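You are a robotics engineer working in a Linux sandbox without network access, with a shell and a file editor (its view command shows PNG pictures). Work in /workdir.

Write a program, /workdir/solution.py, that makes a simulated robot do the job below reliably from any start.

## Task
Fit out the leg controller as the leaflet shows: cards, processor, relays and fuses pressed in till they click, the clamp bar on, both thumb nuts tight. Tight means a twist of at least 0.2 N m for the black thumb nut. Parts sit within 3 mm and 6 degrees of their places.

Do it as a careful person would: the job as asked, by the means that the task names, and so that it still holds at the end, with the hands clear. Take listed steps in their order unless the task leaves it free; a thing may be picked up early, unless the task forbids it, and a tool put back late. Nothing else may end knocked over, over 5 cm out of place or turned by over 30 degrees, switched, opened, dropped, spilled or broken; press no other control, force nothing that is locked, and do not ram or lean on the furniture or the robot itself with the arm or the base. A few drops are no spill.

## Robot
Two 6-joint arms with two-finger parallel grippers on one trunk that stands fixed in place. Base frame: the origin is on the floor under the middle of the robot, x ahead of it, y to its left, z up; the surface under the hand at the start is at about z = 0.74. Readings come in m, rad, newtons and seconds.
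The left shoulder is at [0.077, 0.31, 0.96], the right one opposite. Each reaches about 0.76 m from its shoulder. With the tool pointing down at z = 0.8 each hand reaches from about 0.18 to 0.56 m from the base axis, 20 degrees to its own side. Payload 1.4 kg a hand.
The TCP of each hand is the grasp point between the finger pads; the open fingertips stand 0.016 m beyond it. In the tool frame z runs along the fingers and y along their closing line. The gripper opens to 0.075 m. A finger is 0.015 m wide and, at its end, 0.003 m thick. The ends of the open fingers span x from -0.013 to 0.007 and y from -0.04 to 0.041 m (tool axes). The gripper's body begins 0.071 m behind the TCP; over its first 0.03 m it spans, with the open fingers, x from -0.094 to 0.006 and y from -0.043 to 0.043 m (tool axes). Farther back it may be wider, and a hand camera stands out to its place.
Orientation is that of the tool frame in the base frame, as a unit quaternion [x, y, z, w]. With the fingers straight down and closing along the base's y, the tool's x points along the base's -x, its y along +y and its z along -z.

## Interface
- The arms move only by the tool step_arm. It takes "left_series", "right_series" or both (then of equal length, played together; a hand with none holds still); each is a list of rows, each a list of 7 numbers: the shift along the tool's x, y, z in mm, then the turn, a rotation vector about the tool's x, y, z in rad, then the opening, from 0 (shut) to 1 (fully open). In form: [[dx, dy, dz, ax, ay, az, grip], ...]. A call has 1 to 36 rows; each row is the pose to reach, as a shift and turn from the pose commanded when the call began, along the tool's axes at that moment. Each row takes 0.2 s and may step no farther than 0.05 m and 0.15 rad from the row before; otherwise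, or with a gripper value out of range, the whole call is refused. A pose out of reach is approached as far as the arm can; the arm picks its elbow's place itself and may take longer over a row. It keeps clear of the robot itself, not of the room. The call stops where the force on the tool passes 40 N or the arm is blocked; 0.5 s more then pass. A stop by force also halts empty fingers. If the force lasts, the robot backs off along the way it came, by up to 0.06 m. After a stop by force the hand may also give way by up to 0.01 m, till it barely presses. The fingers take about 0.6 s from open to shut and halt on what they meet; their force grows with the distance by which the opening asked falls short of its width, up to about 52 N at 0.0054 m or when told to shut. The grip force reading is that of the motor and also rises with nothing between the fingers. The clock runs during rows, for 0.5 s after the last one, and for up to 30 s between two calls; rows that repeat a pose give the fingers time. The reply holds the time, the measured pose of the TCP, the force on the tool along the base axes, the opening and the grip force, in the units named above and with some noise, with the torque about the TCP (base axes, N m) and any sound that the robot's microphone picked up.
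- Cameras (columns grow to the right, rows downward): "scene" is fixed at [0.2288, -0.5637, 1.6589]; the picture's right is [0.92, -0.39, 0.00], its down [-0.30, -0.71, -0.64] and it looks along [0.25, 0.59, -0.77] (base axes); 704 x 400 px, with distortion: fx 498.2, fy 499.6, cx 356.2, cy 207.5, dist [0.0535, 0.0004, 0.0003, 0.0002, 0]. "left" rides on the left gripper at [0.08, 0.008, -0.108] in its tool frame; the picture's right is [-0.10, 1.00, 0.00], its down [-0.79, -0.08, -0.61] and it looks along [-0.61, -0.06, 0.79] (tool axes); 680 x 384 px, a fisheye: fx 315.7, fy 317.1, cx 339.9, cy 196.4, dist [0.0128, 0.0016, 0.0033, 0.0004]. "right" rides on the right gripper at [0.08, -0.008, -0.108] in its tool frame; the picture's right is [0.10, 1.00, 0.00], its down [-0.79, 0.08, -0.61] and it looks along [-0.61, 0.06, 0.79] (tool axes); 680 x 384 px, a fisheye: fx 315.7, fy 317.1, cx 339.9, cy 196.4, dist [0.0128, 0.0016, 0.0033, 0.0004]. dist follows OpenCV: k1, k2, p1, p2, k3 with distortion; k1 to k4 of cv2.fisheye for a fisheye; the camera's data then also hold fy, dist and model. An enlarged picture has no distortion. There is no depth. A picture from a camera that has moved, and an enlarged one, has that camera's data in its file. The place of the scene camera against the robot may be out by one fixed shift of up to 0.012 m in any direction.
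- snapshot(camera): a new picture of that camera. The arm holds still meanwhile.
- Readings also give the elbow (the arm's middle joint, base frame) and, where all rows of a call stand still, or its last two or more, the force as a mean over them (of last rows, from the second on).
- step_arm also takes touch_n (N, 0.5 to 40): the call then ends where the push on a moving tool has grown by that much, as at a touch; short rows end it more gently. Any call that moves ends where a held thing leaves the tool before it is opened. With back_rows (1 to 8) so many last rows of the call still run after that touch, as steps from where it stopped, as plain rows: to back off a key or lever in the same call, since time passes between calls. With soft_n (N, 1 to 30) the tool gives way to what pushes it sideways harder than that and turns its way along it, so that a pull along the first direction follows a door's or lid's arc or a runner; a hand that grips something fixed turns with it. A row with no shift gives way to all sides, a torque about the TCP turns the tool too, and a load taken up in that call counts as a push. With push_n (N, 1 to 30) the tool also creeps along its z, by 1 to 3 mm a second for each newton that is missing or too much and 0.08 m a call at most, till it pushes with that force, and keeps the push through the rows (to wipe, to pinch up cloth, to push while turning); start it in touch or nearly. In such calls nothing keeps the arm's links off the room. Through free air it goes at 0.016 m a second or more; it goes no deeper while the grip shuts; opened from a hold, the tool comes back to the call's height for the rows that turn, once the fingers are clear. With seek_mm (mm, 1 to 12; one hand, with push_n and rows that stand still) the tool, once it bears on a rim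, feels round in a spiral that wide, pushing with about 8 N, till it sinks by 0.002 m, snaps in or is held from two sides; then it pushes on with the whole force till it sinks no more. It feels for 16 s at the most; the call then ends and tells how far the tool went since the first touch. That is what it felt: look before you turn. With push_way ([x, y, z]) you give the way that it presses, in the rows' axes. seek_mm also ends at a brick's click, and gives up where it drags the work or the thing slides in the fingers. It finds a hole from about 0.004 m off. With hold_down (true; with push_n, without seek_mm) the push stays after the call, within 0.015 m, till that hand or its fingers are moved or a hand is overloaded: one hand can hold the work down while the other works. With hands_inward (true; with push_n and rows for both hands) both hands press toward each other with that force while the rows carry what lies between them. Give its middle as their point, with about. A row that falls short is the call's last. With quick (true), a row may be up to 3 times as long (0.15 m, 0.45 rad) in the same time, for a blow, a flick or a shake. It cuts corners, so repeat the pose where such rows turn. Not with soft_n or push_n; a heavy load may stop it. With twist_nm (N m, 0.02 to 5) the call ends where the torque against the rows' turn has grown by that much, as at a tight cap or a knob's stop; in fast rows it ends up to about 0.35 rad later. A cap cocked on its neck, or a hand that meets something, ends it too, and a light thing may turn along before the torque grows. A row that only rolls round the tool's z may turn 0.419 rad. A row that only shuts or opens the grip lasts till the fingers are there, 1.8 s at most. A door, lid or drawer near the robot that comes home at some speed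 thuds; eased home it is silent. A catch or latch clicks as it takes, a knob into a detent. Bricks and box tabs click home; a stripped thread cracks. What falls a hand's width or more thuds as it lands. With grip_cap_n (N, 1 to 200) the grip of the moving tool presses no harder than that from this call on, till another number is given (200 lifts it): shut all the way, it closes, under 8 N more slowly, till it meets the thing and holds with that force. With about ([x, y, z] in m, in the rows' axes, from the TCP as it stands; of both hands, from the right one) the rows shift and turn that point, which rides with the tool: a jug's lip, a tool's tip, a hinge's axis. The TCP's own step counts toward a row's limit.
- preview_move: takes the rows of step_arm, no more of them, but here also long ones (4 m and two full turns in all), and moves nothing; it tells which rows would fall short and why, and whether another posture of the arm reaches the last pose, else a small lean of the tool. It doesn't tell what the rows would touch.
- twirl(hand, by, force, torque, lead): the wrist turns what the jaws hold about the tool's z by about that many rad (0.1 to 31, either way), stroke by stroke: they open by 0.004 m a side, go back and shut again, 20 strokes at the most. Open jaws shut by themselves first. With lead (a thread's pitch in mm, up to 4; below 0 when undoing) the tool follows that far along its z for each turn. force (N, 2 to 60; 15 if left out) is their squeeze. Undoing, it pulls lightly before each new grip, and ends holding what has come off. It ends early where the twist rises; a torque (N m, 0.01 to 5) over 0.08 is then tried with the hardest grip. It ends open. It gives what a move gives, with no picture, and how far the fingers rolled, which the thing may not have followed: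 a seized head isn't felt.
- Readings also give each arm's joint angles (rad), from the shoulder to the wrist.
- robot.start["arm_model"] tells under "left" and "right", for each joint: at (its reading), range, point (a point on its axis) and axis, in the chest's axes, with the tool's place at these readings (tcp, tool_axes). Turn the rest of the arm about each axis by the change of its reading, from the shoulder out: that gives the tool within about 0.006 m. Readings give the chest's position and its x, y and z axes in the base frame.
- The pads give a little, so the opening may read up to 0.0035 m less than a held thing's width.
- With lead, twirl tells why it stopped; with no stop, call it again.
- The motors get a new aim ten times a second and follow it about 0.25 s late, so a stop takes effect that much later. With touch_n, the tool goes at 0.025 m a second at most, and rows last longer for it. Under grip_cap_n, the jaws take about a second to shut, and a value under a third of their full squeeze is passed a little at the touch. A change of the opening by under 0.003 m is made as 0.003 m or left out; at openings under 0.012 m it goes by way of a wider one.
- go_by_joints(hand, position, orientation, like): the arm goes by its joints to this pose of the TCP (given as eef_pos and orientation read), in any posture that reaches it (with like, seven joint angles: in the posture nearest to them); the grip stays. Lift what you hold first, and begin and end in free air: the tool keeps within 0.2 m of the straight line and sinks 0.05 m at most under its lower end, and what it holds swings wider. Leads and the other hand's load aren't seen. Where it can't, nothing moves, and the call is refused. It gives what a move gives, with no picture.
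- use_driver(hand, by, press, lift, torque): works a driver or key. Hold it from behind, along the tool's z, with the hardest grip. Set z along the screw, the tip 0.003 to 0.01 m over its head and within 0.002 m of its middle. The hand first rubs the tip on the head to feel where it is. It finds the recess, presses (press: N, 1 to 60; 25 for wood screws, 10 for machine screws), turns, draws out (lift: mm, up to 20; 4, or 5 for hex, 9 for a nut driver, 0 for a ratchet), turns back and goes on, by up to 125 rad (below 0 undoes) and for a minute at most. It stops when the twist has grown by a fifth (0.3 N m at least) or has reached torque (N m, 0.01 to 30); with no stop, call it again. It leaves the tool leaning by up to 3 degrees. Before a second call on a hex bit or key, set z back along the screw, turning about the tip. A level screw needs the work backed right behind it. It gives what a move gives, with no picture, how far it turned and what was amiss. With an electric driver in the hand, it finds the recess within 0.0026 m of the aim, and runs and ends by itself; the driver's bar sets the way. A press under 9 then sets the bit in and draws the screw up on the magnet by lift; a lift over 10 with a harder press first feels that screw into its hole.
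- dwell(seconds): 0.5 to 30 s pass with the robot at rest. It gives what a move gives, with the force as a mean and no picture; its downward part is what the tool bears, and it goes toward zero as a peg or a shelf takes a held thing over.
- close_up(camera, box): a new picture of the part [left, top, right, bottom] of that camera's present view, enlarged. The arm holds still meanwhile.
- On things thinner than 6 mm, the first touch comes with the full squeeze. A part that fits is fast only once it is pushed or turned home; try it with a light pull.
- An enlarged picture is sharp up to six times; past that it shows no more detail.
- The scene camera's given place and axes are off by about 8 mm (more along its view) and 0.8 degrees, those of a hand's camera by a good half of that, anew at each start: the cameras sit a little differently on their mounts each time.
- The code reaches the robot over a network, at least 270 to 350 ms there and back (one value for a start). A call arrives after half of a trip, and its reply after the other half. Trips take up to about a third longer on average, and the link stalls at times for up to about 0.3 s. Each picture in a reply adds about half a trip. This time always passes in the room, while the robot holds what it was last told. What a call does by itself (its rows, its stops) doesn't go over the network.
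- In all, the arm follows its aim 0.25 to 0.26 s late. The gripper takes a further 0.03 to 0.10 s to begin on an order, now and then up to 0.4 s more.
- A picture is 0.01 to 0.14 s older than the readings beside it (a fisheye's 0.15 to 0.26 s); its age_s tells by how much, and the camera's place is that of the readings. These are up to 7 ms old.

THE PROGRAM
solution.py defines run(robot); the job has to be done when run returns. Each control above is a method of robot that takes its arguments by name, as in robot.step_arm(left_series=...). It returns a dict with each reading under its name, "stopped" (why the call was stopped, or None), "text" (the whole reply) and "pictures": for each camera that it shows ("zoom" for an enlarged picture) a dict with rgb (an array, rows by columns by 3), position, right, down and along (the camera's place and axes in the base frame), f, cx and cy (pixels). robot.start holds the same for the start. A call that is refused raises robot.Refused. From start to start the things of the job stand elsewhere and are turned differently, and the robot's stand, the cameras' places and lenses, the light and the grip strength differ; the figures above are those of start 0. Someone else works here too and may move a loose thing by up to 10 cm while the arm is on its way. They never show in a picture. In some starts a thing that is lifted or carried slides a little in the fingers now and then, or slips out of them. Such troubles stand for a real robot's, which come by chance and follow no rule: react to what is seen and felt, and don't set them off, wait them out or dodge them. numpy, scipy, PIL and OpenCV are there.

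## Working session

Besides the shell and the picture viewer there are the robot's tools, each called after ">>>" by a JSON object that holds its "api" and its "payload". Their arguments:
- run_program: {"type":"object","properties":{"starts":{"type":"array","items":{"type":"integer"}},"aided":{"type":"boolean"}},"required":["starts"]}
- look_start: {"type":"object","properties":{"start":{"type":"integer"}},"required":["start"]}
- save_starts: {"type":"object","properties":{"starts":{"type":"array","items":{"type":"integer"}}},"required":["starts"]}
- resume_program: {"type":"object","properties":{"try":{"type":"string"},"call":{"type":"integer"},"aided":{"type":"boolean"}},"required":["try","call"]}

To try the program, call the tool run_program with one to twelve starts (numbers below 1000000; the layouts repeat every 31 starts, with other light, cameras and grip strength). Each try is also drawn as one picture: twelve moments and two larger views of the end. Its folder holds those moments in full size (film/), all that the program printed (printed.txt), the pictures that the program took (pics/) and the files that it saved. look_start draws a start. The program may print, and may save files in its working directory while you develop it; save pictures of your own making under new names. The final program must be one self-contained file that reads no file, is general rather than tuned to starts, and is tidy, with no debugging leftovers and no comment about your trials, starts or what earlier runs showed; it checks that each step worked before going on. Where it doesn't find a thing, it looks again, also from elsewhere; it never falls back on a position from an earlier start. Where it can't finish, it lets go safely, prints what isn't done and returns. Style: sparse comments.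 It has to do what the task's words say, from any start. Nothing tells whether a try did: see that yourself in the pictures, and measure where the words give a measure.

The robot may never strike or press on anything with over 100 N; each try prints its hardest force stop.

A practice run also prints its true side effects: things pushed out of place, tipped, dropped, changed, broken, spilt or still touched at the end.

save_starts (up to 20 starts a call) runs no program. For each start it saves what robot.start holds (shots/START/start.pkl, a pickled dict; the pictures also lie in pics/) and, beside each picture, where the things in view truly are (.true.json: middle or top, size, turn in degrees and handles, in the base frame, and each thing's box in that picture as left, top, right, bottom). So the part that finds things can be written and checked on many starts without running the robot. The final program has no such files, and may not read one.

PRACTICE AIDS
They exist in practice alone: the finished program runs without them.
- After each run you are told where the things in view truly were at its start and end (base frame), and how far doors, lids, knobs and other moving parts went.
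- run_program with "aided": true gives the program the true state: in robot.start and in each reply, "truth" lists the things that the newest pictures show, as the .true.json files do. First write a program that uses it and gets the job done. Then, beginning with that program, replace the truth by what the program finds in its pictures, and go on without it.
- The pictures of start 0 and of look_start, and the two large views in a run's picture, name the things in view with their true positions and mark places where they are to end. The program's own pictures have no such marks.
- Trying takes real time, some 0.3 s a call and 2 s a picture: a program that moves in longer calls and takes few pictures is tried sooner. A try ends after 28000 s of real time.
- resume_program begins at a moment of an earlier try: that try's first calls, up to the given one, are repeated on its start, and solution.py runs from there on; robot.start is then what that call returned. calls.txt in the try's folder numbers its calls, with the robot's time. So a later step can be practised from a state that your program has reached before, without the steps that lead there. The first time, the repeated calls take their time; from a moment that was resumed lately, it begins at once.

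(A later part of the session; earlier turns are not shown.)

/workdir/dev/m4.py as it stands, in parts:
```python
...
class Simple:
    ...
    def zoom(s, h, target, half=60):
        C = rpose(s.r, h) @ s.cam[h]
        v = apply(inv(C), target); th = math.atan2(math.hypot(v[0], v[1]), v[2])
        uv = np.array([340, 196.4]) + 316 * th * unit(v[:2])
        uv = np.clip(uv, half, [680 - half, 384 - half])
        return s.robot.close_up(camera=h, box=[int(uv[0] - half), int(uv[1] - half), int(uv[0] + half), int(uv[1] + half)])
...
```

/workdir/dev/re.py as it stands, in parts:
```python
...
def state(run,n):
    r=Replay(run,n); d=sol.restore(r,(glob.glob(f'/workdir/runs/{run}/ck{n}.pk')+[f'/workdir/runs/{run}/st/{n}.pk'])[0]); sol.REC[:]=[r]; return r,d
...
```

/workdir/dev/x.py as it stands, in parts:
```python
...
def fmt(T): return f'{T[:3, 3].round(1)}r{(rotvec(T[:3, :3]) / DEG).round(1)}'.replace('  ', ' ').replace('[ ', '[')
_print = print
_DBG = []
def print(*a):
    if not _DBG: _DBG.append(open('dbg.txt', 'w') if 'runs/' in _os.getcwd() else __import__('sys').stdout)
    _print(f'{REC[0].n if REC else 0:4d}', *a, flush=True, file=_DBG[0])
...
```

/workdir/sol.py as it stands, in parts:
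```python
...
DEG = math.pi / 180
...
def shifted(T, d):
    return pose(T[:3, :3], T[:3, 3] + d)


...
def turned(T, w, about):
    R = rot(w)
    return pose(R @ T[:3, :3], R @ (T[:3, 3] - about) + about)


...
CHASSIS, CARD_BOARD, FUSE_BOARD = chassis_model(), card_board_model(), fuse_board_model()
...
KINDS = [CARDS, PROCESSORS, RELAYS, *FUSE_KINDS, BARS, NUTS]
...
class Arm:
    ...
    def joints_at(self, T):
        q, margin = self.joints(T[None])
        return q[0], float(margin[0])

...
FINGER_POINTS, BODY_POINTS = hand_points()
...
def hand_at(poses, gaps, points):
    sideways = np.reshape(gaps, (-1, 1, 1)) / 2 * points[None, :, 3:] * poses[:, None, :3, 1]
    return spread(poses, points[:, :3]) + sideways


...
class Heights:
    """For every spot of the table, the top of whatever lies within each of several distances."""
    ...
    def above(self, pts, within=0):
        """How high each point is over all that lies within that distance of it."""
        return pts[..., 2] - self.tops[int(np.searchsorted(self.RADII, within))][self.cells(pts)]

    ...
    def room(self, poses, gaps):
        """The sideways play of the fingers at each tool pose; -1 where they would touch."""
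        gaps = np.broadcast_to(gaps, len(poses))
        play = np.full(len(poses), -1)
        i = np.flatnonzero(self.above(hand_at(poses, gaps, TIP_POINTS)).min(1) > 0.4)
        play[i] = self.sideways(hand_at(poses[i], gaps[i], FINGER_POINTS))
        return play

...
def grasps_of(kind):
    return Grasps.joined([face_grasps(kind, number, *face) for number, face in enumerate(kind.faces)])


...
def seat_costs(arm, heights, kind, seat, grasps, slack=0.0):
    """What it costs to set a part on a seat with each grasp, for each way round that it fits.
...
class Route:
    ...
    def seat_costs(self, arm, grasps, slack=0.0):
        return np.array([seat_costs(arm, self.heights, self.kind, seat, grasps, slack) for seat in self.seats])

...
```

```bash
cd /workdir; W=170 dev/lg 055_start29 621 1052; cat dev/hv.py
```

```text
 621 time green fuse 1023 74
 626 inspect yellow fuse 0.7 0.64 [551.3 -355.6 754.8]r[90.6 -90.1 52.4] 1 [-0.4 -1. 0. ]
 626 plan yellow fuse 9.1 ('right', '[14.9 0. 6.5]r[0. -75. -0.]', 28.8, '[551.4 -368.6 764.4]r[-119.8 119.6 15.7]')
 637 miss [-2.1 -0.9 -4.1]
 637 TROUBLE Trouble the fingers did not get round the yellow fuse 
 645 inspect yellow fuse 0.7 0.61 [551.4 -355.5 755.6]r[90.9 -90. 52.1] 0 [0.1 0.1 0.9]
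 645 plan yellow fuse 9.2 ('right', '[9.2 0. 0.6]r[46.6 -0. -173.9]', 28.8, '[551.5 -360.6 762.4]r[110. 110.8 -30.4]')
 656 miss [-1. -1. 1.5]
 657 shut 28.1 28.8
 659 lifted [ 0.19 0.31 -0.51]
 660 bring right inf 10.3 ('[0. 11. 30.]r[100.8 100.8 -41.8]', '[438.3 113.3 874. ]r[-11.7 -138.2 -97.3]')
 672 miss [-1.9 -5.5 -4.3]
 674 TROUBLE Trouble the fingers did not get round the yellow fuse 
 677 bring right inf 12.3 ('[0. 11. 30.]r[100.8 100.8 -41.8]', '[438.3 113.3 874. ]r[-11.7 -138.2 -97.3]')
 689 miss [-2.2 -4.2 -5.4]
 691 TROUBLE Trouble the fingers did not get round the yellow fuse 
 694 bring right inf 14.3 ('[0. 11. 30.]r[100.8 100.8 -41.8]', '[438.3 113.3 874. ]r[-11.7 -138.2 -97.3]')
 706 miss [ 0.8 0.5 -0.4]
 707 shut 8.5 8.6
 712 bring left 9.0 9.0 False
 714 offset [-1.3 2.4 34. ]r[0.1 -0. -0.5]
 718 offset [-1.7 0.4 18.3]r[0.1 0.1 -0. ]
 723 landed [-0.4 -1.3 11.1]r[-0.2 0.2 -0.1] [0. 0.]
 726 offset [0.4 -1.4 4.9]r[0. 0.4 -0. ]
 727 press 13 [-3.9 0.9 -1. ]r[0.6 -0.8 -0.3]
 728 ! None snap
 728 press 16 [-1.1 0.7 1.5]r[0.5 -0.6 -0.5]
 732 time yellow fuse 1213 87
 734 pushed? 0.44 0.48 [ 0.1 5.1 -0.6]
 736 inspect clamp bar 0.7 0 [593.3 333. 759.8]r[-0.6 -0.6 90.1] 1 [-0.6 0.8 1.1]
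 736 plan clamp bar inf None
 736 shifts [(np.float64(1.2), array([-42., -17.])), (np.float64(1.2), array([-45., 0.])), (np.float64(1.2), array([-42., 17.])), (np.float64(1.4), array([-55., 23.]))]
 736 drag left [593. 333. 767.] [-42. -17. 0.] [591.7 336.7 784.1]r[-130.5 101.7 -2.5]
 747 gone [-0.5 1.3 -0. ] [0.79 0.08 5.01]
 748 gone [-4.3 1. -0. ] [4.8 0.8 3.69]
 749 gone [-18.8 -8.4 -0. ] [3.62 1.35 4.42]
 750 gone [-47.5 -15.5 -0. ] [ 4.75 0.46 -0.17]
 751 gone [-49.4 -16.7 -0. ] [-3.83 0.11 0.62]
 752 gone [-46.2 -17.9 -0. ] [-4.17 0.1 1.62]
 758 inspect clamp bar 0.0 0 [550.2 315.9 759.8]r[1.4 4.7 85.2] 7 [ 3.1 0.9 -0.3]
 758 TROUBLE Lost the clamp bar is not where it was 
 772 inspect clamp bar 0.53 0 [572.6 323.3 759. ]r[-3.7 -3.6 90.1] 8 [-0.5 1. 4. ]
 772 plan clamp bar 1.2 ('left', '[-38.6 0. 17.6]r[0. 165. 0.]', 20.0, '[571.3 284.8 775.9]r[-118.1 116.5 10.7]')
 783 miss [ 0.1 -0.6 -0.5]
 784 shut 6.7 20.0
 784 TROUBLE Trouble the fingers missed the clamp bar 
 793 pushed? 0.43 0.67 [ 0.1 -1. -0.4]
 793 inspect clamp bar 0.14 0 [579.9 322.4 759.8]r[-50.3 -51.4 79.6] 61 [ 4.5 2.2 -3.1]
 795 inspect clamp bar 0.19 0 [579.4 322.6 759.1]r[-49.7 -50.9 79.8] 60 [ 4.1 2.4 -3.8]
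 797 inspect clamp bar 0.27 0 [580.7 323.5 756. ]r[-43.6 -44.1 82.6] 52 [ 5.6 3.4 -6.3]
 797 plan clamp bar inf None
 797 shifts [(np.float64(15.3), array([ 0., 15.])), (np.float64(15.3), array([-6., 14.])), (np.float64(15.3), array([-11., 11.])), (np.float64(15.3), array([-14., 6.]))]
 797 drag left [577. 323. 768.] [ 0. 15. 0.] [579.2 323.5 785.3]r[0. 165. 0.]
 809 gone [-2.8 0.1 -0. ] [-0.53 0.09 4.62]
 810 gone [-1.8 2.4 -0. ] [-2.32 -1.97 3.55]
 811 gone [-0.3 11.7 -0. ] [-3.39 -1.97 3.2 ]
 817 pushed? 0.27 0.27 [-1.1 0.5 -0.1]
 817 inspect clamp bar 0.13 0 [570.8 322.8 755.4]r[-19.6 -21.2 88.8] 30 [-11.9 -3.1 6.9]
 819 inspect clamp bar 0.03 0 [577.8 329. 744.1]r[-40.4 -39. 83.8] 5 [-6.3 3.2 -5.4]
 819 TROUBLE Lost the clamp bar is not where it was 
 879 pushed? 0.42 0.42 [ 1.7 -1.3 0.7]
 887 pushed? 0.43 0.42 [ 1.2 -2.7 0.9]
 887 TROUBLE Trouble no clamp bar was found 
 918 pushed? 0.41 0.43 [ 0.9 -2.9 0.9]
 939 pushed? 0.4 0.41 [3.1 1. 0.6]
 947 pushed? 0.41 0.42 [2.6 0.7 0.3]
 951 inspect clamp bar 0.16 0 [567.4 323. 758.1]r[-7.1 -7.2 90. ] 1 [-0.2 0.8 -0.6]
 953 inspect clamp bar 0.22 0 [570.8 322.7 758.1]r[-36.6 -36.8 84.6] 39 [ 0.9 0.6 -1.9]
 955 inspect clamp bar 0.29 0 [571.5 322.9 758.3]r[-36.5 -36.7 84.7] 39 [ 1.6 0.8 -1.6]
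 955 plan clamp bar inf None
 955 shifts [(np.float64(4.4), array([ 0., 90.])), (np.float64(5.1), array([ 0., 75.])), (np.float64(9.8), array([ 0., 60.])), (np.float64(15.3), array([11., 11.]))]
 955 drag left [569. 323. 767.] [ 0. 90. 0.] [570.4 323.3 784.5]r[-21.6 163.7 2.8]
 967 gone [-4.6 0.9 -0. ] [3.34 0.68 3.5 ]
 968 gone [-4.6 3. -0. ] [-4.5 -2. 2.71]
 969 gone [-3.9 14.9 -0. ] [-5.03 -2.35 3.12]
 970 gone [-3.3 29.2 -0. ] [-2.56 -2.27 2.56]
 971 gone [-2.8 41.5 -0. ] [-5.38 -2.84 3.46]
 972 gone [-1.3 58.7 -0. ] [-5.44 -2.77 3.59]
 973 gone [-1.5 61.1 -0. ] [-5.16 -5.52 2.78]
 979 inspect clamp bar 0.0 0 [579.6 391.9 751.8]r[-38. -37. 84.] 2 [0.9 0.1 0. ]
 979 TROUBLE Lost the clamp bar is not where it was 
 993 inspect clamp bar 0.72 0 [558.2 322.6 756.3]r[24.8 24.9 87.6] 0 [ 0.1 -0.1 -0.1]
 993 plan clamp bar 10.3 ('left', '[5.4 23.2 4. ]r[-15.7 119.3 -119.3]', 8.0, '[540.6 328. 771.9]r[-94.4 81.3 -37.4]')
1004 miss [-1.1 -2.7 1.1]
1005 shut 6.7 8.0
1007 lifted [ 1.06 0.12 -1.56]
1008 bring left inf 3.6 ('[72. 0. 11.8]r[178.5 0. -23.5]', '[357.4 118.8 854.8]r[56. -25.8 -45.2]')
1011 pushed? 0.43 0.39 [-2. -1.4 1.5]
1022 miss [ 0.1 -1.6 0.9]
1023 shut 18.9 20.0
1028 bring right 0.1 0.1 False
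1030 offset [-1.5 2.5 48.2]r[-0.5 -0.4 0.4]
1034 offset [-1.2 1.6 28.8]r[-0.1 0. 0.2]
1038 landed [0. -0.9 18.2]r[-0.1 -0.2 -0.1] [0, 0]
1041 offset [-0.6 -0.4 5.8]r[-2.4 -2.6 0.2]
1043 offset [-1.2 -0.4 1.3]r[-0.4 -0. 0.1]
1052 inspect clamp bar 0.68 0 [485.5 58.2 811.8]r[-0.4 -0.3 79.7] 1 [-2.2 -0.4 -1.5]
1052 stands [-0.5 -0.1 1.5]r[-0.5 0. 0.2]
1052 time clamp bar 1686 138
# python3 -m dev.hv RUN:call ... : held part drawn on the picture of that call (state just before it)
from dev.re import *
ims=[]
for a in sys.argv[1:]:
    run,n=a.split(':'); n=int(n); run=runname(run+'*') if '_' not in run else run
    r,d=state(run,n-1); F=d['F']; k=r.L[n][2]; arm=F.arms[HANDS.index(k['camera'])]
    view=F.look(arm)
    held=[a.part for a in F.arms if a.part]
    part=held[0] if held else min(F.world.parts,key=lambda p:norm(p.centre-arm.pose[:3,3]))
    others=F.surroundings(part,arm)
    im=draw(view,[(part.model,part.pose)],others,a)
    ims.append(cv2.resize(im,(520,520),interpolation=cv2.INTER_AREA))
mont(ims,'/workdir/tmp/a.png',min(3,len(ims)))
```

```bash
cd /workdir; export OMP_NUM_THREADS=1 OPENBLAS_NUM_THREADS=1; cat dev/pv.py; grep -n close_up runs/055_start29/calls.txt | awk -F: '$1>730 && $1<800' | cut -c1-70; grep -n close_up runs/055_start27/calls.txt | awk -F: '$1>655 && $1<700' | cut -c1-70; grep -n "def card_board_model" -A14 src/25_things.py
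```

```text
# python3 -m dev.pv RUN n... : plain pictures (the last at or before each call)
from dev.re import *
run=sys.argv[1]; L=[e for e in load(run,False) if e[1]!='note']; ims=[]
for n in map(int,sys.argv[2:]):
    while L[n][1]!='close_up': n-=1
    im=cv2.resize(rgb(L[n][3]["pictures"]["zoom"])[...,::-1],(420,420),interpolation=cv2.INTER_AREA)
    cv2.putText(im,str(n),(5,20),0,0.6,(0,255,255),2); ims.append(im)
mont(ims,'/workdir/tmp/a.png',min(3,len(ims)))
734:734 1563.1 s close_up
736:736 1567.5 s close_up
738:738 1578.4 s close_up
744:744 1588.1 s close_up
756:756 1609.9 s close_up
758:758 1614.0 s close_up
762:762 1620.3 s close_up
764:764 1624.7 s close_up
766:766 1629.1 s close_up
768:768 1634.7 s close_up
770:770 1640.0 s close_up
772:772 1644.2 s close_up
774:774 1649.7 s close_up
778:778 1655.3 s close_up
791:791 1677.0 s close_up
793:793 1681.0 s close_up
795:795 1687.2 s close_up
797:797 1691.2 s close_up
799:799 1696.3 s close_up
659:659 1450.0 s close_up
661:661 1457.2 s close_up
663:663 1463.6 s close_up
668:668 1470.8 s close_up
679:679 1493.2 s close_up
682:682 1501.1 s close_up
684:684 1507.2 s close_up
688:688 1513.4 s close_up
697:697 1532.6 s close_up
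65:def card_board_model():
66-    solids = board_solids() + [box(span(x, 11), span(8, 30), (11, 19), 'grey') for x in (-67, 67)]
67-    for x in (-84, -28, 28, 84):
68-        solids += [box(span(x, 17), span(-58.1, 50), (11, 20.1), 'grey'), slit(span(x, 2.1), span(-58.1, 39.6), 20.1)]
69-    return Model(solids)
70-
71-
72-def fuse_board_model():
73-    solids = board_solids() + [box(span(-72, 32), span(25, 56), (11, 19.3), 'grey', weight=0.3)]
74-    for x in (-84, -28, 28, 84):
75-        solids += [box(span(x, 14.1), span(-62.1, 36), (11, 23.2), 'grey'), slit(span(x, 1.6), span(-62.1, 25.5), 23.2)]
76-    for x in (5, 77):
77-        solids.append(box(span(x, 26.1), span(24.9, 34.2), (11, 22), 'grey'))
78-        solids += [slit(span(x + a, 1.6), span(24.9, 23.5), 22) for a in (-6, 6)]
79-    return Model(solids)
```

```bash
cd /workdir; export OMP_NUM_THREADS=1 OPENBLAS_NUM_THREADS=1; python3 -m dev.pv 055_start29 734 736 758 772 793 993
```

```text
(no output)
```

View /workdir/tmp/a.png

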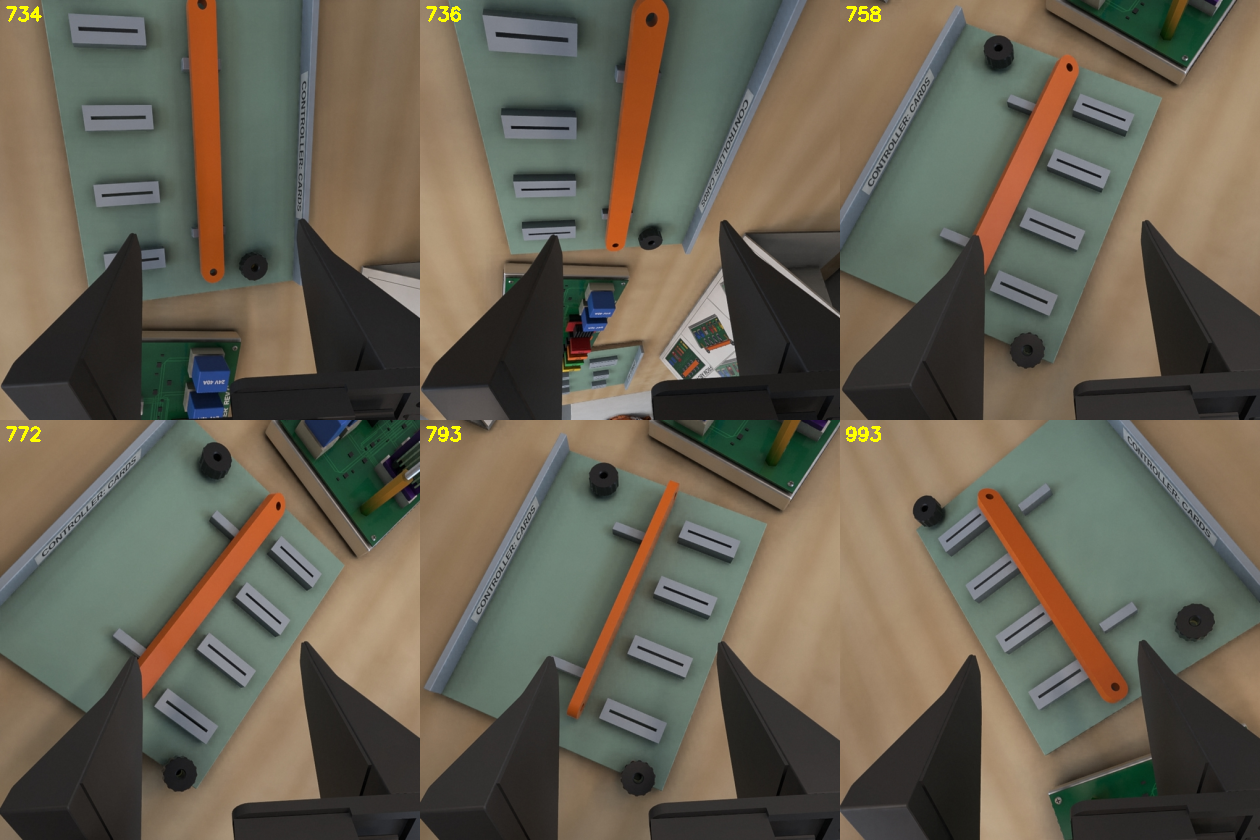

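```bash
cd /workdir; export OMP_NUM_THREADS=1 OPENBLAS_NUM_THREADS=1; ls tmp/*leaf* pics old 2>/dev/null | head -30; python3 -m dev.feas 2>&1 | tail -31
```

```text
old:
src_054
src_a
src_b
src_c
x_a.py

pics:
0 [470.  54.] 34.0 0/1@0 0/1@0 0/3@0 0/7@0 1/1@15 1/2@30 1/4@30 0/1@15 0/0@0 0/0@0 0/0@0 0/0@0 1/1@0 1/7@15 7
1 [497. -70.] 3.0 1/1@15 2/1@15 3/1@15 5/2@30 5/0@15 13/1@30 -/1@30 4/0@0 2/0@0 1/0@0 1/0@0 0/0@15 1/1@0 5/5@45 6
2 [510. -63.] -15.0 1/1@15 2/1@15 4/2@30 -/4@45 5/1@15 7/1@30 -/1@30 1/0@15 1/0@0 1/0@0 0/0@0 0/0@15 1/1@15 8/5@45 6
3 [528. 135.] -172.0 2/-@30 2/-@15 1/4@15 1/3@15 0/11@0 0/4@0 0/3@0 0/-@15 1/-@15 1/-@30 1/-@30 0/2@15 5/9@45 1/2@0 5
4 [566. 139.] -89.0 2/-@30 2/-@30 2/13@30 3/9@30 0/7@15 1/3@15 1/2@30 0/11@0 0/21@0 0/-@0 0/-@0 23/-@90 2/-@30 5/6@45 4
5 [509. 132.] -91.0 1/-@15 1/11@0 1/8@15 2/4@15 0/4@0 0/1@0 0/1@15 0/8@0 0/10@0 0/-@0 0/-@0 2/7@15 1/-@15 2/3@30 6
6 [473.  51.] 76.0 0/1@0 0/1@0 0/2@0 0/2@0 0/2@15 0/4@15 0/8@15 1/1@15 1/1@30 1/1@15 1/0@15 0/0@15 1/1@0 1/5@0 6
7 [506.  54.] 171.0 2/3@30 1/2@30 1/1@15 1/1@15 0/4@0 0/1@0 0/1@0 1/4@15 1/10@30 1/12@30 2/-@30 0/1@15 5/5@45 1/1@0 6
8 [511.  59.] 160.0 2/2@30 2/2@15 1/1@15 0/1@0 0/5@0 0/2@0 0/1@0 1/4@15 1/5@30 2/11@30 5/13@30 0/2@15 5/5@45 1/1@0 6
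9 [520.  50.] -90.0 1/7@30 2/4@30 2/4@30 3/2@30 1/1@15 1/0@15 1/0@15 0/1@15 0/4@0 0/4@15 0/7@0 4/5@30 2/9@30 5/2@30 6
10 [513.  55.] 85.0 1/1@15 1/2@15 0/3@0 0/4@0 1/6@30 1/13@30 1/-@15 1/4@30 1/2@30 2/1@30 4/1@30 0/1@15 2/1@15 1/5@0 6
11 [504.  55.] 159.0 2/2@30 1/2@15 1/1@15 0/1@0 0/3@0 0/1@0 0/1@0 1/4@15 1/4@30 1/7@30 4/13@30 0/2@15 5/5@30 1/1@0 5
12 [534.  89.] 81.0 1/2@15 0/3@0 0/8@0 0/13@0 2/15@30 1/-@30 1/-@30 1/7@30 1/4@30 1/4@30 2/2@30 0/1@15 2/2@15 1/9@0 5
13 [512.  44.] -99.0 2/9@30 2/4@30 2/3@30 2/2@30 0/1@15 0/0@15 1/0@15 0/2@15 0/3@0 0/7@0 0/11@0 -/3@30 2/10@30 5/2@30 5
14 [518.  67.] -1.0 0/3@0 1/4@15 1/9@15 2/20@30 1/3@30 2/4@30 4/8@45 1/1@15 0/1@15 0/0@0 0/0@0 0/4@0 1/2@0 4/11@30 5
15 [494. -58.] -152.0 4/2@30 3/1@15 3/0@0 2/0@0 0/0@0 0/0@0 0/0@0 1/1@15 1/1@30 1/1@30 2/3@30 -/0@15 5/4@30 2/1@0 6
16 [519. 157.] -87.0 1/-@15 1/18@15 1/9@15 2/6@15 0/4@0 0/3@0 0/1@15 0/9@0 0/13@0 0/-@0 0/-@0 2/15@15 1/-@15 2/5@30 5
17 [476.  55.] -92.0 1/4@15 1/4@15 2/2@15 2/2@30 0/1@0 0/0@15 0/0@0 0/1@0 0/2@0 0/3@0 0/5@0 1/2@15 1/6@0 2/2@30 6
18 [520.  50.] -90.0 1/7@30 2/4@30 2/4@30 3/2@30 1/1@15 1/0@15 1/0@15 0/1@15 0/4@0 0/4@15 0/7@0 4/5@30 2/9@30 5/2@30 6
19 [474. -55.] -85.0 2/2@30 2/1@15 4/1@15 6/0@0 1/0@0 1/0@0 4/0@0 0/0@0 0/0@15 0/0@15 0/0@0 1/1@15 1/2@15 6/1@0 6
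20 [507. -76.] 170.0 -/1@15 9/1@15 3/0@0 3/0@0 1/1@15 0/0@15 0/0@0 2/1@30 -/2@30 -/3@30 -/13@60 2/0@15 15/2@30 2/1@0 5
21 [496.  38.] 32.0 0/1@0 0/2@0 1/3@15 1/-@15 1/1@30 1/3@30 4/5@30 1/1@30 1/0@15 0/0@0 0/0@0 0/0@0 1/1@0 2/9@30 6
22 [520.  50.] -90.0 1/7@30 2/4@30 2/4@30 3/2@30 1/1@15 1/0@15 1/0@15 0/1@15 0/4@0 0/4@15 0/7@0 4/5@30 2/9@30 5/2@30 6
23 [515. -60.] -97.0 3/3@30 4/2@30 4/2@30 6/1@15 2/1@0 3/0@0 4/0@0 1/0@15 1/1@15 0/1@15 0/1@15 13/2@30 2/5@30 9/1@15 6
24 [491.  29.] 166.0 2/2@30 1/1@15 1/1@15 1/1@15 0/2@0 0/1@0 0/1@0 1/4@15 1/4@30 1/5@30 3/13@30 0/0@15 5/3@30 1/1@0 6
25 [497.   1.] -9.0 0/2@0 1/2@15 1/3@15 2/4@30 1/1@15 3/1@30 5/3@30 1/0@15 0/0@15 0/0@0 0/0@0 0/1@15 1/1@0 5/5@45 6
26 [520.  61.] -93.0 2/9@30 2/5@30 2/4@30 2/3@30 1/1@15 1/1@15 1/0@15 0/3@15 0/4@15 0/7@0 0/10@0 5/5@30 2/10@15 5/2@30 6
27 [474. 111.] 159.0 1/2@15 0/2@0 0/2@0 0/1@0 0/6@0 0/3@0 0/2@0 0/4@0 0/4@15 1/8@15 1/13@30 0/3@15 2/5@30 1/1@0 6
28 [520.  50.] -90.0 1/7@30 2/4@30 2/4@30 3/2@30 1/1@15 1/0@15 1/0@15 0/1@15 0/4@0 0/4@15 0/7@0 4/5@30 2/9@30 5/2@30 6
29 [521.  49.] 79.0 1/1@15 1/2@15 0/4@0 0/8@0 2/6@30 1/17@30 1/-@30 1/4@30 1/2@30 2/1@30 4/1@30 0/0@15 2/1@15 1/5@0 5
30 [514. -35.] -93.0 2/3@30 3/2@30 4/2@30 5/1@30 2/1@15 2/0@0 3/0@0 1/0@15 0/1@15 0/1@15 0/1@15 5/3@30 2/5@30 7/1@15 6
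```

```bash
cd /workdir; ls runs | head -20; ls runs/001*/pics runs/002*/pics 2>/dev/null | head -60; ls tmp | head -50
```

```text
003_start0
004_start0
005_start0
005_start18
006_start12
006_start8
007_start18
008_start18
009_start18
010_start18
011_start18
012_start18
013_start18
014_start18
015_start18
016_start18
017_start0
017_start14
018_start34
018_start37
005_start0_0.png
005_start0_1.png
005_start0_2.png
005_start0_3.png
005_start0_4.png
005_start0_5.png
005_start0_6.png
005_start0_7.png
005_start0_8.png
005_start0_9.png
005_start18_0.png
005_start18_1.png
005_start18_2.png
005_start18_3.png
005_start18_4.png
005_start18_5.png
005_start18_6.png
005_start18_7.png
005_start18_8.png
005_start18_9.png
a.png
b.png
c1.pk
card.pk
cb.pk
ch.pk
e1.py
e2.py
fb.pk
fd.pk
fkerr.pk
fuse.pk
fuse.png
grip.pk
ld.pk
mem.txt
nf.txt
nut.pk
nut.png
o.txt
o1
o1.txt
o2
o2.txt
proc.pk
proc.png
relay.pk
relay.png
sc0.png
sc16.png
```

```bash
cd /workdir; ls -la runs/003_start0/pics runs/004_start0/pics | head -50; ls tmp | tail -12
```

```text
runs/003_start0/pics:
total 4188
drwxr-xr-x 2 agent agent   4096 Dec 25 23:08 .
drwxr-xr-x 4 agent agent   4096 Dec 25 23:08 ..
-rw-r--r-- 1 agent agent    273 Jan  1  1970 000_left.json
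-rw-r--r-- 1 agent agent 370174 Jan  1  1970 000_left.png
-rw-r--r-- 1 agent agent    272 Jan  1  1970 000_right.json
-rw-r--r-- 1 agent agent 400213 Jan  1  1970 000_right.png
-rw-r--r-- 1 agent agent    275 Jan  1  1970 000_scene.json
-rw-r--r-- 1 agent agent 379931 Jan  1  1970 000_scene.png
-rw-r--r-- 1 agent agent    198 Jan  1  1970 001_zoom.json
-rw-r--r-- 1 agent agent 403406 Jan  1  1970 001_zoom.png
-rw-r--r-- 1 agent agent    200 Jan  1  1970 002_zoom.json
-rw-r--r-- 1 agent agent 361809 Jan  1  1970 002_zoom.png
-rw-r--r-- 1 agent agent    199 Jan  1  1970 003_zoom.json
-rw-r--r-- 1 agent agent 409710 Jan  1  1970 003_zoom.png
-rw-r--r-- 1 agent agent    199 Jan  1  1970 004_zoom.json
-rw-r--r-- 1 agent agent 436474 Jan  1  1970 004_zoom.png
-rw-r--r-- 1 agent agent    199 Jan  1  1970 005_zoom.json
-rw-r--r-- 1 agent agent 404834 Jan  1  1970 005_zoom.png
-rw-r--r-- 1 agent agent    198 Jan  1  1970 006_zoom.json
-rw-r--r-- 1 agent agent 368889 Jan  1  1970 006_zoom.png
-rw-r--r-- 1 agent agent    199 Jan  1  1970 007_zoom.json
-rw-r--r-- 1 agent agent 325018 Jan  1  1970 007_zoom.png
-rw-r--r-- 1 agent agent    200 Jan  1  1970 008_zoom.json
-rw-r--r-- 1 agent agent 348550 Jan  1  1970 008_zoom.png

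runs/004_start0/pics:
total 3316
drwxr-xr-x 2 agent agent   4096 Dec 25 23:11 .
drwxr-xr-x 4 agent agent   4096 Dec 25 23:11 ..
-rw-r--r-- 1 agent agent    273 Jan  1  1970 000_left.json
-rw-r--r-- 1 agent agent 370174 Jan  1  1970 000_left.png
-rw-r--r-- 1 agent agent    272 Jan  1  1970 000_right.json
-rw-r--r-- 1 agent agent 400213 Jan  1  1970 000_right.png
-rw-r--r-- 1 agent agent    275 Jan  1  1970 000_scene.json
-rw-r--r-- 1 agent agent 379931 Jan  1  1970 000_scene.png
-rw-r--r-- 1 agent agent    272 Jan  1  1970 043_right.json
-rw-r--r-- 1 agent agent 409857 Jan  1  1970 043_right.png
-rw-r--r-- 1 agent agent    198 Jan  1  1970 044_zoom.json
-rw-r--r-- 1 agent agent 680457 Jan  1  1970 044_zoom.png
-rw-r--r-- 1 agent agent    274 Jan  1  1970 048_right.json
-rw-r--r-- 1 agent agent 409841 Jan  1  1970 048_right.png
-rw-r--r-- 1 agent agent    199 Jan  1  1970 049_zoom.json
-rw-r--r-- 1 agent agent 691341 Jan  1  1970 049_zoom.png
o1.txt
o2
o2.txt
proc.pk
proc.png
relay.pk
relay.png
sc0.png
sc16.png
sc24.png
sc8.png
t.py
```

View /workdir/runs/004_start0/pics/049_zoom.png

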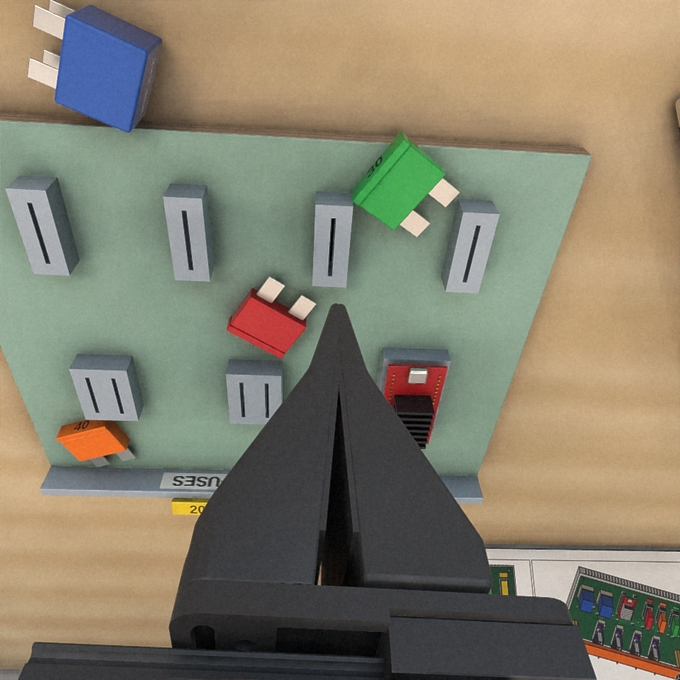

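```bash
cd /workdir; python3 -c "
import cv2,glob,numpy as np
fs=sorted(glob.glob('runs/003_start0/pics/*zoom.png')+glob.glob('runs/005_start0/pics/*zoom.png'))[:24]
ims=[]
for f in fs:
    im=cv2.resize(cv2.imread(f),(200,150)); cv2.putText(im,f[5:8]+f[-13:-9],(3,12),0,.45,(0,255,255),1); ims.append(im)
while len(ims)%6: ims.append(ims[0]*0)
cv2.imwrite('tmp/a.png',np.vstack([np.hstack(ims[i:i+6]) for i in range(0,len(ims),6)]))"
```

```text
(no output)
```

View /workdir/tmp/a.png

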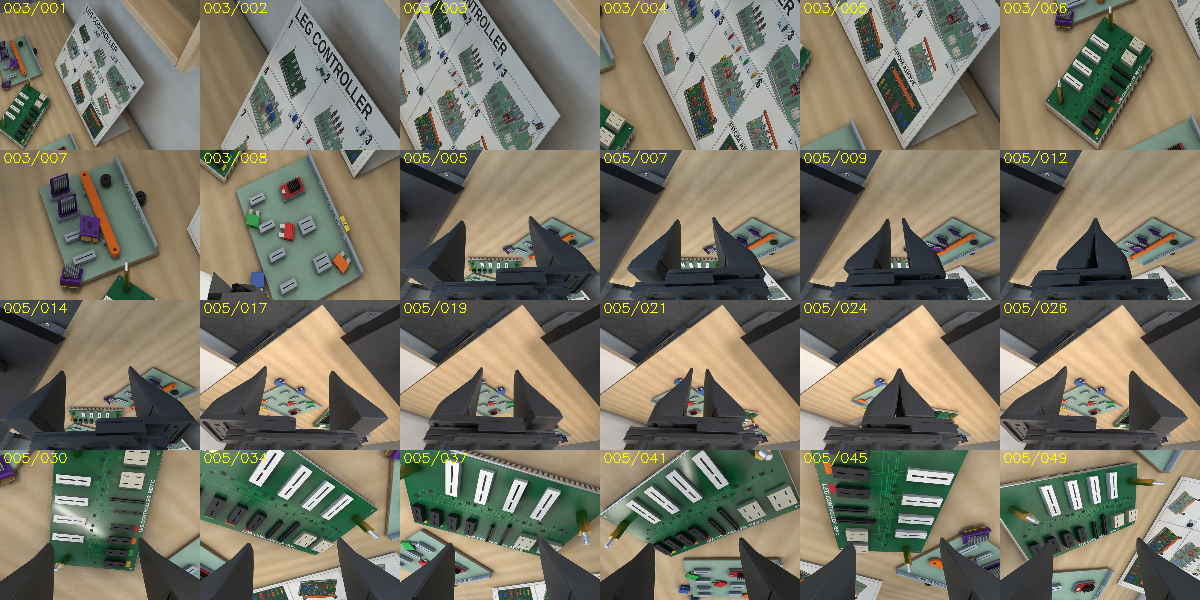

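View /workdir/runs/003_start0/pics/004_zoom.png

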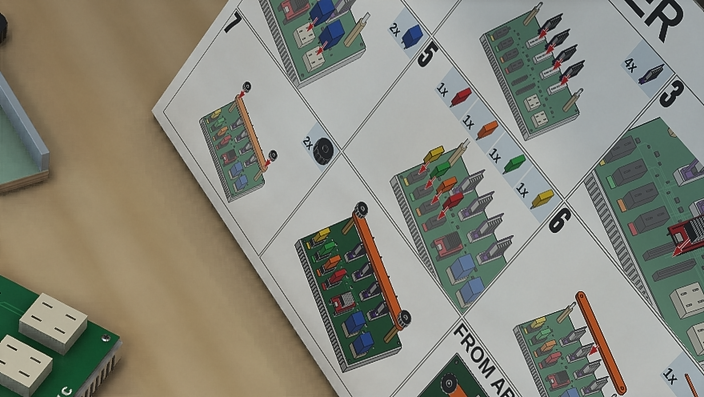

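```bash
cd /workdir; export OMP_NUM_THREADS=1 OPENBLAS_NUM_THREADS=1; cat > dev/f2.py <<'E'
from dev.re import *
import json
sol.DEBUG=False
r,d=state('055_start20',657); F=d['F']; W=F.world
print(fmt(W.chassis)); k=[k for k in KINDS if 'yellow' in k.name][0]; g=grasps_of(k)
seated=[p for p in W.parts if p.seat is not None]
for label,wo in (('all',[]),('no fuses',[p for p in seated if 'fuse' in p.kind.name]),('nothing',seated)):
    for dx in (10,0,-10,-20,-30):
        C=shifted(W.chassis,[dx,0,0])
        H=Heights([(CHASSIS,C)]+[(p.model,C@p.seat) for p in seated if p not in wo])
        out=[]
        for a in F.arms:
            cost=seat_costs(a,H,k,C@k.seats[0],g); i=np.unravel_index(cost.argmin(),cost.shape)
            T=C@k.seats[0]@k.symmetries[i[0]]@g.T[i[1]]
            out.append(f'{cost[i]:.1f} n={np.isfinite(cost).sum()} w={g.width[i[1]]:.0f} lean {math.acos(np.clip(-T[2,2],-1,1))/DEG:.0f} q={a.joints_at(T)[0].round(2)}' if np.isfinite(cost[i]) else '-')
        print(label,dx,out)
E
python3 -m dev.f2; W=170 dev/lg 055_start20 640 700
```

```text
[514.2 -70.9 740. ]r[0.  0. 170.7]
all 10 ['-', '14.3 n=6 w=9 lean 60 q=[ 0.23  1.25  0.79  0.52  0.92 -0.94]']
all 0 ['-', '13.2 n=6 w=9 lean 60 q=[ 0.23  1.18  0.92  0.46  0.92 -0.93]']
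all -10 ['-', '8.7 n=112 w=9 lean 45 q=[ 0.28  1.23  0.71  0.79  0.68 -1.03]']
all -20 ['-', '4.7 n=186 w=29 lean 30 q=[ 0.5   1.19  0.74  0.78 -0.32  0.54]']
all -30 ['-', '2.5 n=212 w=29 lean 30 q=[ 0.51  1.13  0.86  0.73 -0.32  0.55]']
no fuses 10 ['-', '14.3 n=6 w=9 lean 60 q=[ 0.23  1.25  0.79  0.52  0.92 -0.94]']
no fuses 0 ['-', '13.2 n=6 w=9 lean 60 q=[ 0.23  1.18  0.92  0.46  0.92 -0.93]']
no fuses -10 ['-', '7.4 n=124 w=29 lean 30 q=[ 0.5   1.22  0.7   0.79 -0.32  0.54]']
no fuses -20 ['-', '4.4 n=198 w=29 lean 30 q=[ 0.5   1.17  0.77  0.76 -0.32  0.54]']
no fuses -30 ['-', '2.5 n=224 w=29 lean 30 q=[ 0.51  1.13  0.86  0.73 -0.32  0.55]']
nothing 10 ['-', '5.1 n=102 w=29 lean 45 q=[ 0.51  1.09  0.99  0.39 -0.47  0.46]']
nothing 0 ['12.9 n=16 w=29 lean 45 q=[-0.63  1.29  0.66  0.49  0.33 -0.42]', '4.9 n=102 w=29 lean 45 q=[ 0.52  1.05  1.08  0.35 -0.47  0.47]']
nothing -10 ['9.2 n=62 w=29 lean 45 q=[-0.64  1.25  0.71  0.48  0.34 -0.43]', '4.9 n=220 w=29 lean 45 q=[ 0.53  1.01  1.15  0.32 -0.48  0.48]']
nothing -20 ['7.1 n=90 w=29 lean 45 q=[-0.65  1.2   0.81  0.43  0.34 -0.43]', '3.7 n=294 w=29 lean 30 q=[ 0.5   1.17  0.8   0.75 -0.32  0.54]']
nothing -30 ['5.6 n=96 w=29 lean 45 q=[-0.65  1.17  0.86  0.42  0.35 -0.44]', '2.3 n=320 w=29 lean 30 q=[ 0.5   1.13  0.85  0.73 -0.32  0.55]']
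 640 time green fuse 1084 76
 644 inspect yellow fuse 0.66 0.55 [568.3 -194.5 755.8]r[92.9 -50. 92.8] 2 [-0.2 -0.2 -0. ]
 644 plan yellow fuse 26.0 ('right', '[14.9 0. 6.5]r[109.6 -0. -142.8]', 28.8, '[571.9 -199.9 770.6]r[79.2 146.5 -10.8]')
 654 miss [ 0.7 -0.8 0.9]
 655 shut 28.3 28.8
 657 lifted [ 2.88 0.79 -0.68]
 658 bring right inf inf False
 658 TROUBLE Awkward the yellow fuse is held awkwardly 
 676 inspect yellow fuse 0.66 0.49 [348.4 98.9 748.4]r[2.1 90. 0.2] 2 [-1.1 -2.2 0.6]
 676 plan yellow fuse 100.1 ('left', '[-13.9 0. 8. ]r[0. 105. 0.]', 28.8, '[356.4 98.4 759. ]r[-1.4 -165. -2.3]')
 686 miss [ 0.7 1.3 -0.8]
 687 shut 28.3 28.8
 689 lifted [-0.15 0.07 -0.59]
 690 bring left inf inf False
 690 TROUBLE Awkward the yellow fuse is held awkwardly 
```

```bash
cd /workdir; export OMP_NUM_THREADS=1 OPENBLAS_NUM_THREADS=1; cat > dev/f2.py <<'E'
from dev.re import *
sol.DEBUG=False
r,d=state('055_start20',657); F=d['F']; W=F.world
k=[k for k in KINDS if 'yellow' in k.name][0]; g=grasps_of(k); a=F.arms[1]
seated=[p for p in W.parts if p.seat is not None]; C=W.chassis
H0=Heights([(CHASSIS,C)]); H=Heights([(CHASSIS,C)]+[(p.model,C@p.seat) for p in seated])
seat=C@k.seats[0]
cost=seat_costs(a,H0,k,seat,g); i=np.unravel_index(cost.argmin(),cost.shape); T0=seat@k.symmetries[i[0]]@g.T[i[1]]; print(fmt(g.T[i[1]]),fmt(T0))
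for dl in (-15,-11,-7.5,-4,0,4,7.5,15):
  for sg in (1,):
    T=turned(T0,T0[:3,1]*dl*DEG*sg,T0[:3,3]+12*T0[:3,2])
    pts=hand_at(T[None],28.8+8,BODY_POINTS); near, far = BODY_POINTS[:, 2] > -60, BODY_POINTS[:, 2] < -85
    A=H.above(pts,8)[0]; j=(A+5*near-6*far).argmin()
    print(dl,round(math.acos(-T[2,2])/DEG),a.joints_at(T),'above0',H.above(pts).min().round(1),'a8',A[j].round(1),BODY_POINTS[j],pts[0,j].round(),'far14',H.above(pts[:,far],14).min().round(1),'room',H.room(T[None],28.8+8),H.room(T[None],28.8))
E
python3 -m dev.f2; grep -n "def chassis_model" -A28 src/25_things.py; sed -n 1,22p src/25_things.py
```

```text
[7.1 0. 30.3]r[166.3  0. -68.9] [614.1 -48.7 805.9]r[10.9 134.6 -4.5]
-15 60 (array([ 0.57,  0.97,  1.43, -0.17, -0.62,  0.37]), 0.9121024700508138) above0 -25.1 a8 -25.1 [  98.  -22. -112.    0.] [465. -47. 775.] far14 -35.1 room [5] [5]
-11 56 (array([ 0.56,  0.98,  1.35, -0.03, -0.59,  0.4 ]), 0.9507695468544776) above0 -14.1 a8 -14.1 [  98.  -22. -112.    0.] [463. -46. 786.] far14 -25.3 room [5] [5]
-7.5 53 (array([ 0.55,  0.99,  1.28,  0.09, -0.55,  0.43]), 0.8375389218336686) above0 -4.5 a8 -4.5 [  98.  -22. -112.    0.] [463. -46. 795.] far14 -16.6 room [5] [5]
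-4 49 (array([ 0.54,  1.01,  1.19,  0.21, -0.51,  0.45]), 0.7036971605194424) above0 5.2 a8 5.2 [  98.  -22. -112.    0.] [463. -46. 805.] far14 -7.9 room [5] [5]
0 45 (array([ 0.52,  1.05,  1.08,  0.35, -0.47,  0.47]), 0.5434422980107186) above0 16.2 a8 16.2 [  98.  -22. -112.    0.] [464. -46. 816.] far14 2.1 room [5] [5]
4 41 (array([ 0.51,  1.1 ,  0.94,  0.5 , -0.43,  0.49]), 0.37679393758207097) above0 27.1 a8 27.1 [  98.  -22. -112.    0.] [466. -47. 827.] far14 12.0 room [5] [5]
7.5 38 (array([ 0.5 ,  1.16,  0.79,  0.64, -0.39,  0.5 ]), 0.22671624818402875) above0 43.2 a8 36.5 [  98.  -22. -112.    0.] [468. -47. 836.] far14 20.7 room [5] [5]
15 30 (array([ 0.47,  1.42,  0.23,  1.05, -0.31,  0.52]), -0.15842031477543744) above0 59.5 a8 33.9 [  6.2   0.  -30.   -1. ] [593. -64. 831.] far14 50.5 room [5] [5]
38:def chassis_model():
39-    z = PCB_TOP
40-    solids = [box((-118, 118), (-73, 73), (z - 1.5, z), 'pcb'),
41-              box((-120, 120), (-75, 75), (0, 20), 'metal', weight=0),
42-              box(span(7, 6), (-63.6, -22.6), (z, 32), 'black'),
43-              box(span(29, 6), (-63.6, -12.6), (z, 32), 'black')]
44-    for x, y, top in CARD_SEATS:
45-        solids += [box(span(x, 14), span(y, 48), (z, top), 'white'),
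46-                   slit(span(x, 1.9), (y - 19.2, y - 6.9), top), slit(span(x, 1.9), (y - 3.2, y + 19.1), top)]
47-    for (x, y, top), colour in zip(FUSE_SEATS, FUSE_COLOURS):
48-        solids += [box(span(x, 13), span(y, 34), (z, top), 'black'),
49-                   box(span(x, 13), span(-61, 7.2), (z, z + 0.1), colour)]
50-        solids += [slit(span(x, 1.3), span(y + s * 8.2, 8.3), top) for s in (-1, 1)]
51-    for x, y, top in RELAY_SEATS:
52-        solids.append(box(span(x, 25), span(y, 31), (z, top), 'cream'))
53-        solids += [slit(span(x + a, 1.3), span(y + b, 6.6), top) for a in (-6, 6) for b in (-8, 8)]
54-    for post in POSTS:
55-        solids += [rod(post, 6.35, (z, POST_TOP), 'brass', sides=6), rod(post, 3, (POST_TOP, STUD_TOP), 'metal')]
56-    return Model(solids)
57-
58-
59-def board_solids():
60-    return [box(span(0, 250), span(0, 200.6), (10.9, 11), 'mat'),
61-            box(span(0, 250), span(0, 200), (0, 10.9), 'metal', weight=0),
62-            box(span(0, 250), (95.2, 101), (11, 25.5), 'grey', weight=0.3)]
63-
64-
65-def card_board_model():
66-    solids = board_solids() + [box(span(x, 11), span(8, 30), (11, 19), 'grey') for x in (-67, 67)]
# ---------------------------------------------------------------- the things

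FINGER = [(16, -5.5, 2.63), (-9.2, -28.7, 7.2), (-20, -36.6, 11.4), (-35, -51.3, 17.8),
          (-46, -71, 22.4), (-56, -91, 22.8)]    # z, x of the swept edge, thickness
TIP_Z, FINGER_EDGE = 16.0, 6.2


def pad_relief(z):
    return -0.32 + (TIP_Z - z) * 0.0386


@functools.lru_cache(400)
def gripper_model(gap):
    solids = []
    for s in (-1, 1):
        rings = [[(x, s * (gap / 2 + y), z) for x, y in ((FINGER_EDGE, pad_relief(z)), (FINGER_EDGE, out),
                                                         (swept, out), (swept, pad_relief(z)))]
                 for z, swept, out in FINGER]
        for k in range(5):
            solids.append(Solid(rings[k + 1], rings[k], 'finger', weight=float(k < 4)))
            solids[-1].sharp[:] = False
        solids.append(box((-90, 6), (s * gap / 2, s * (gap / 2 + 23)), (-66, -54), 'finger', weight=0))
```

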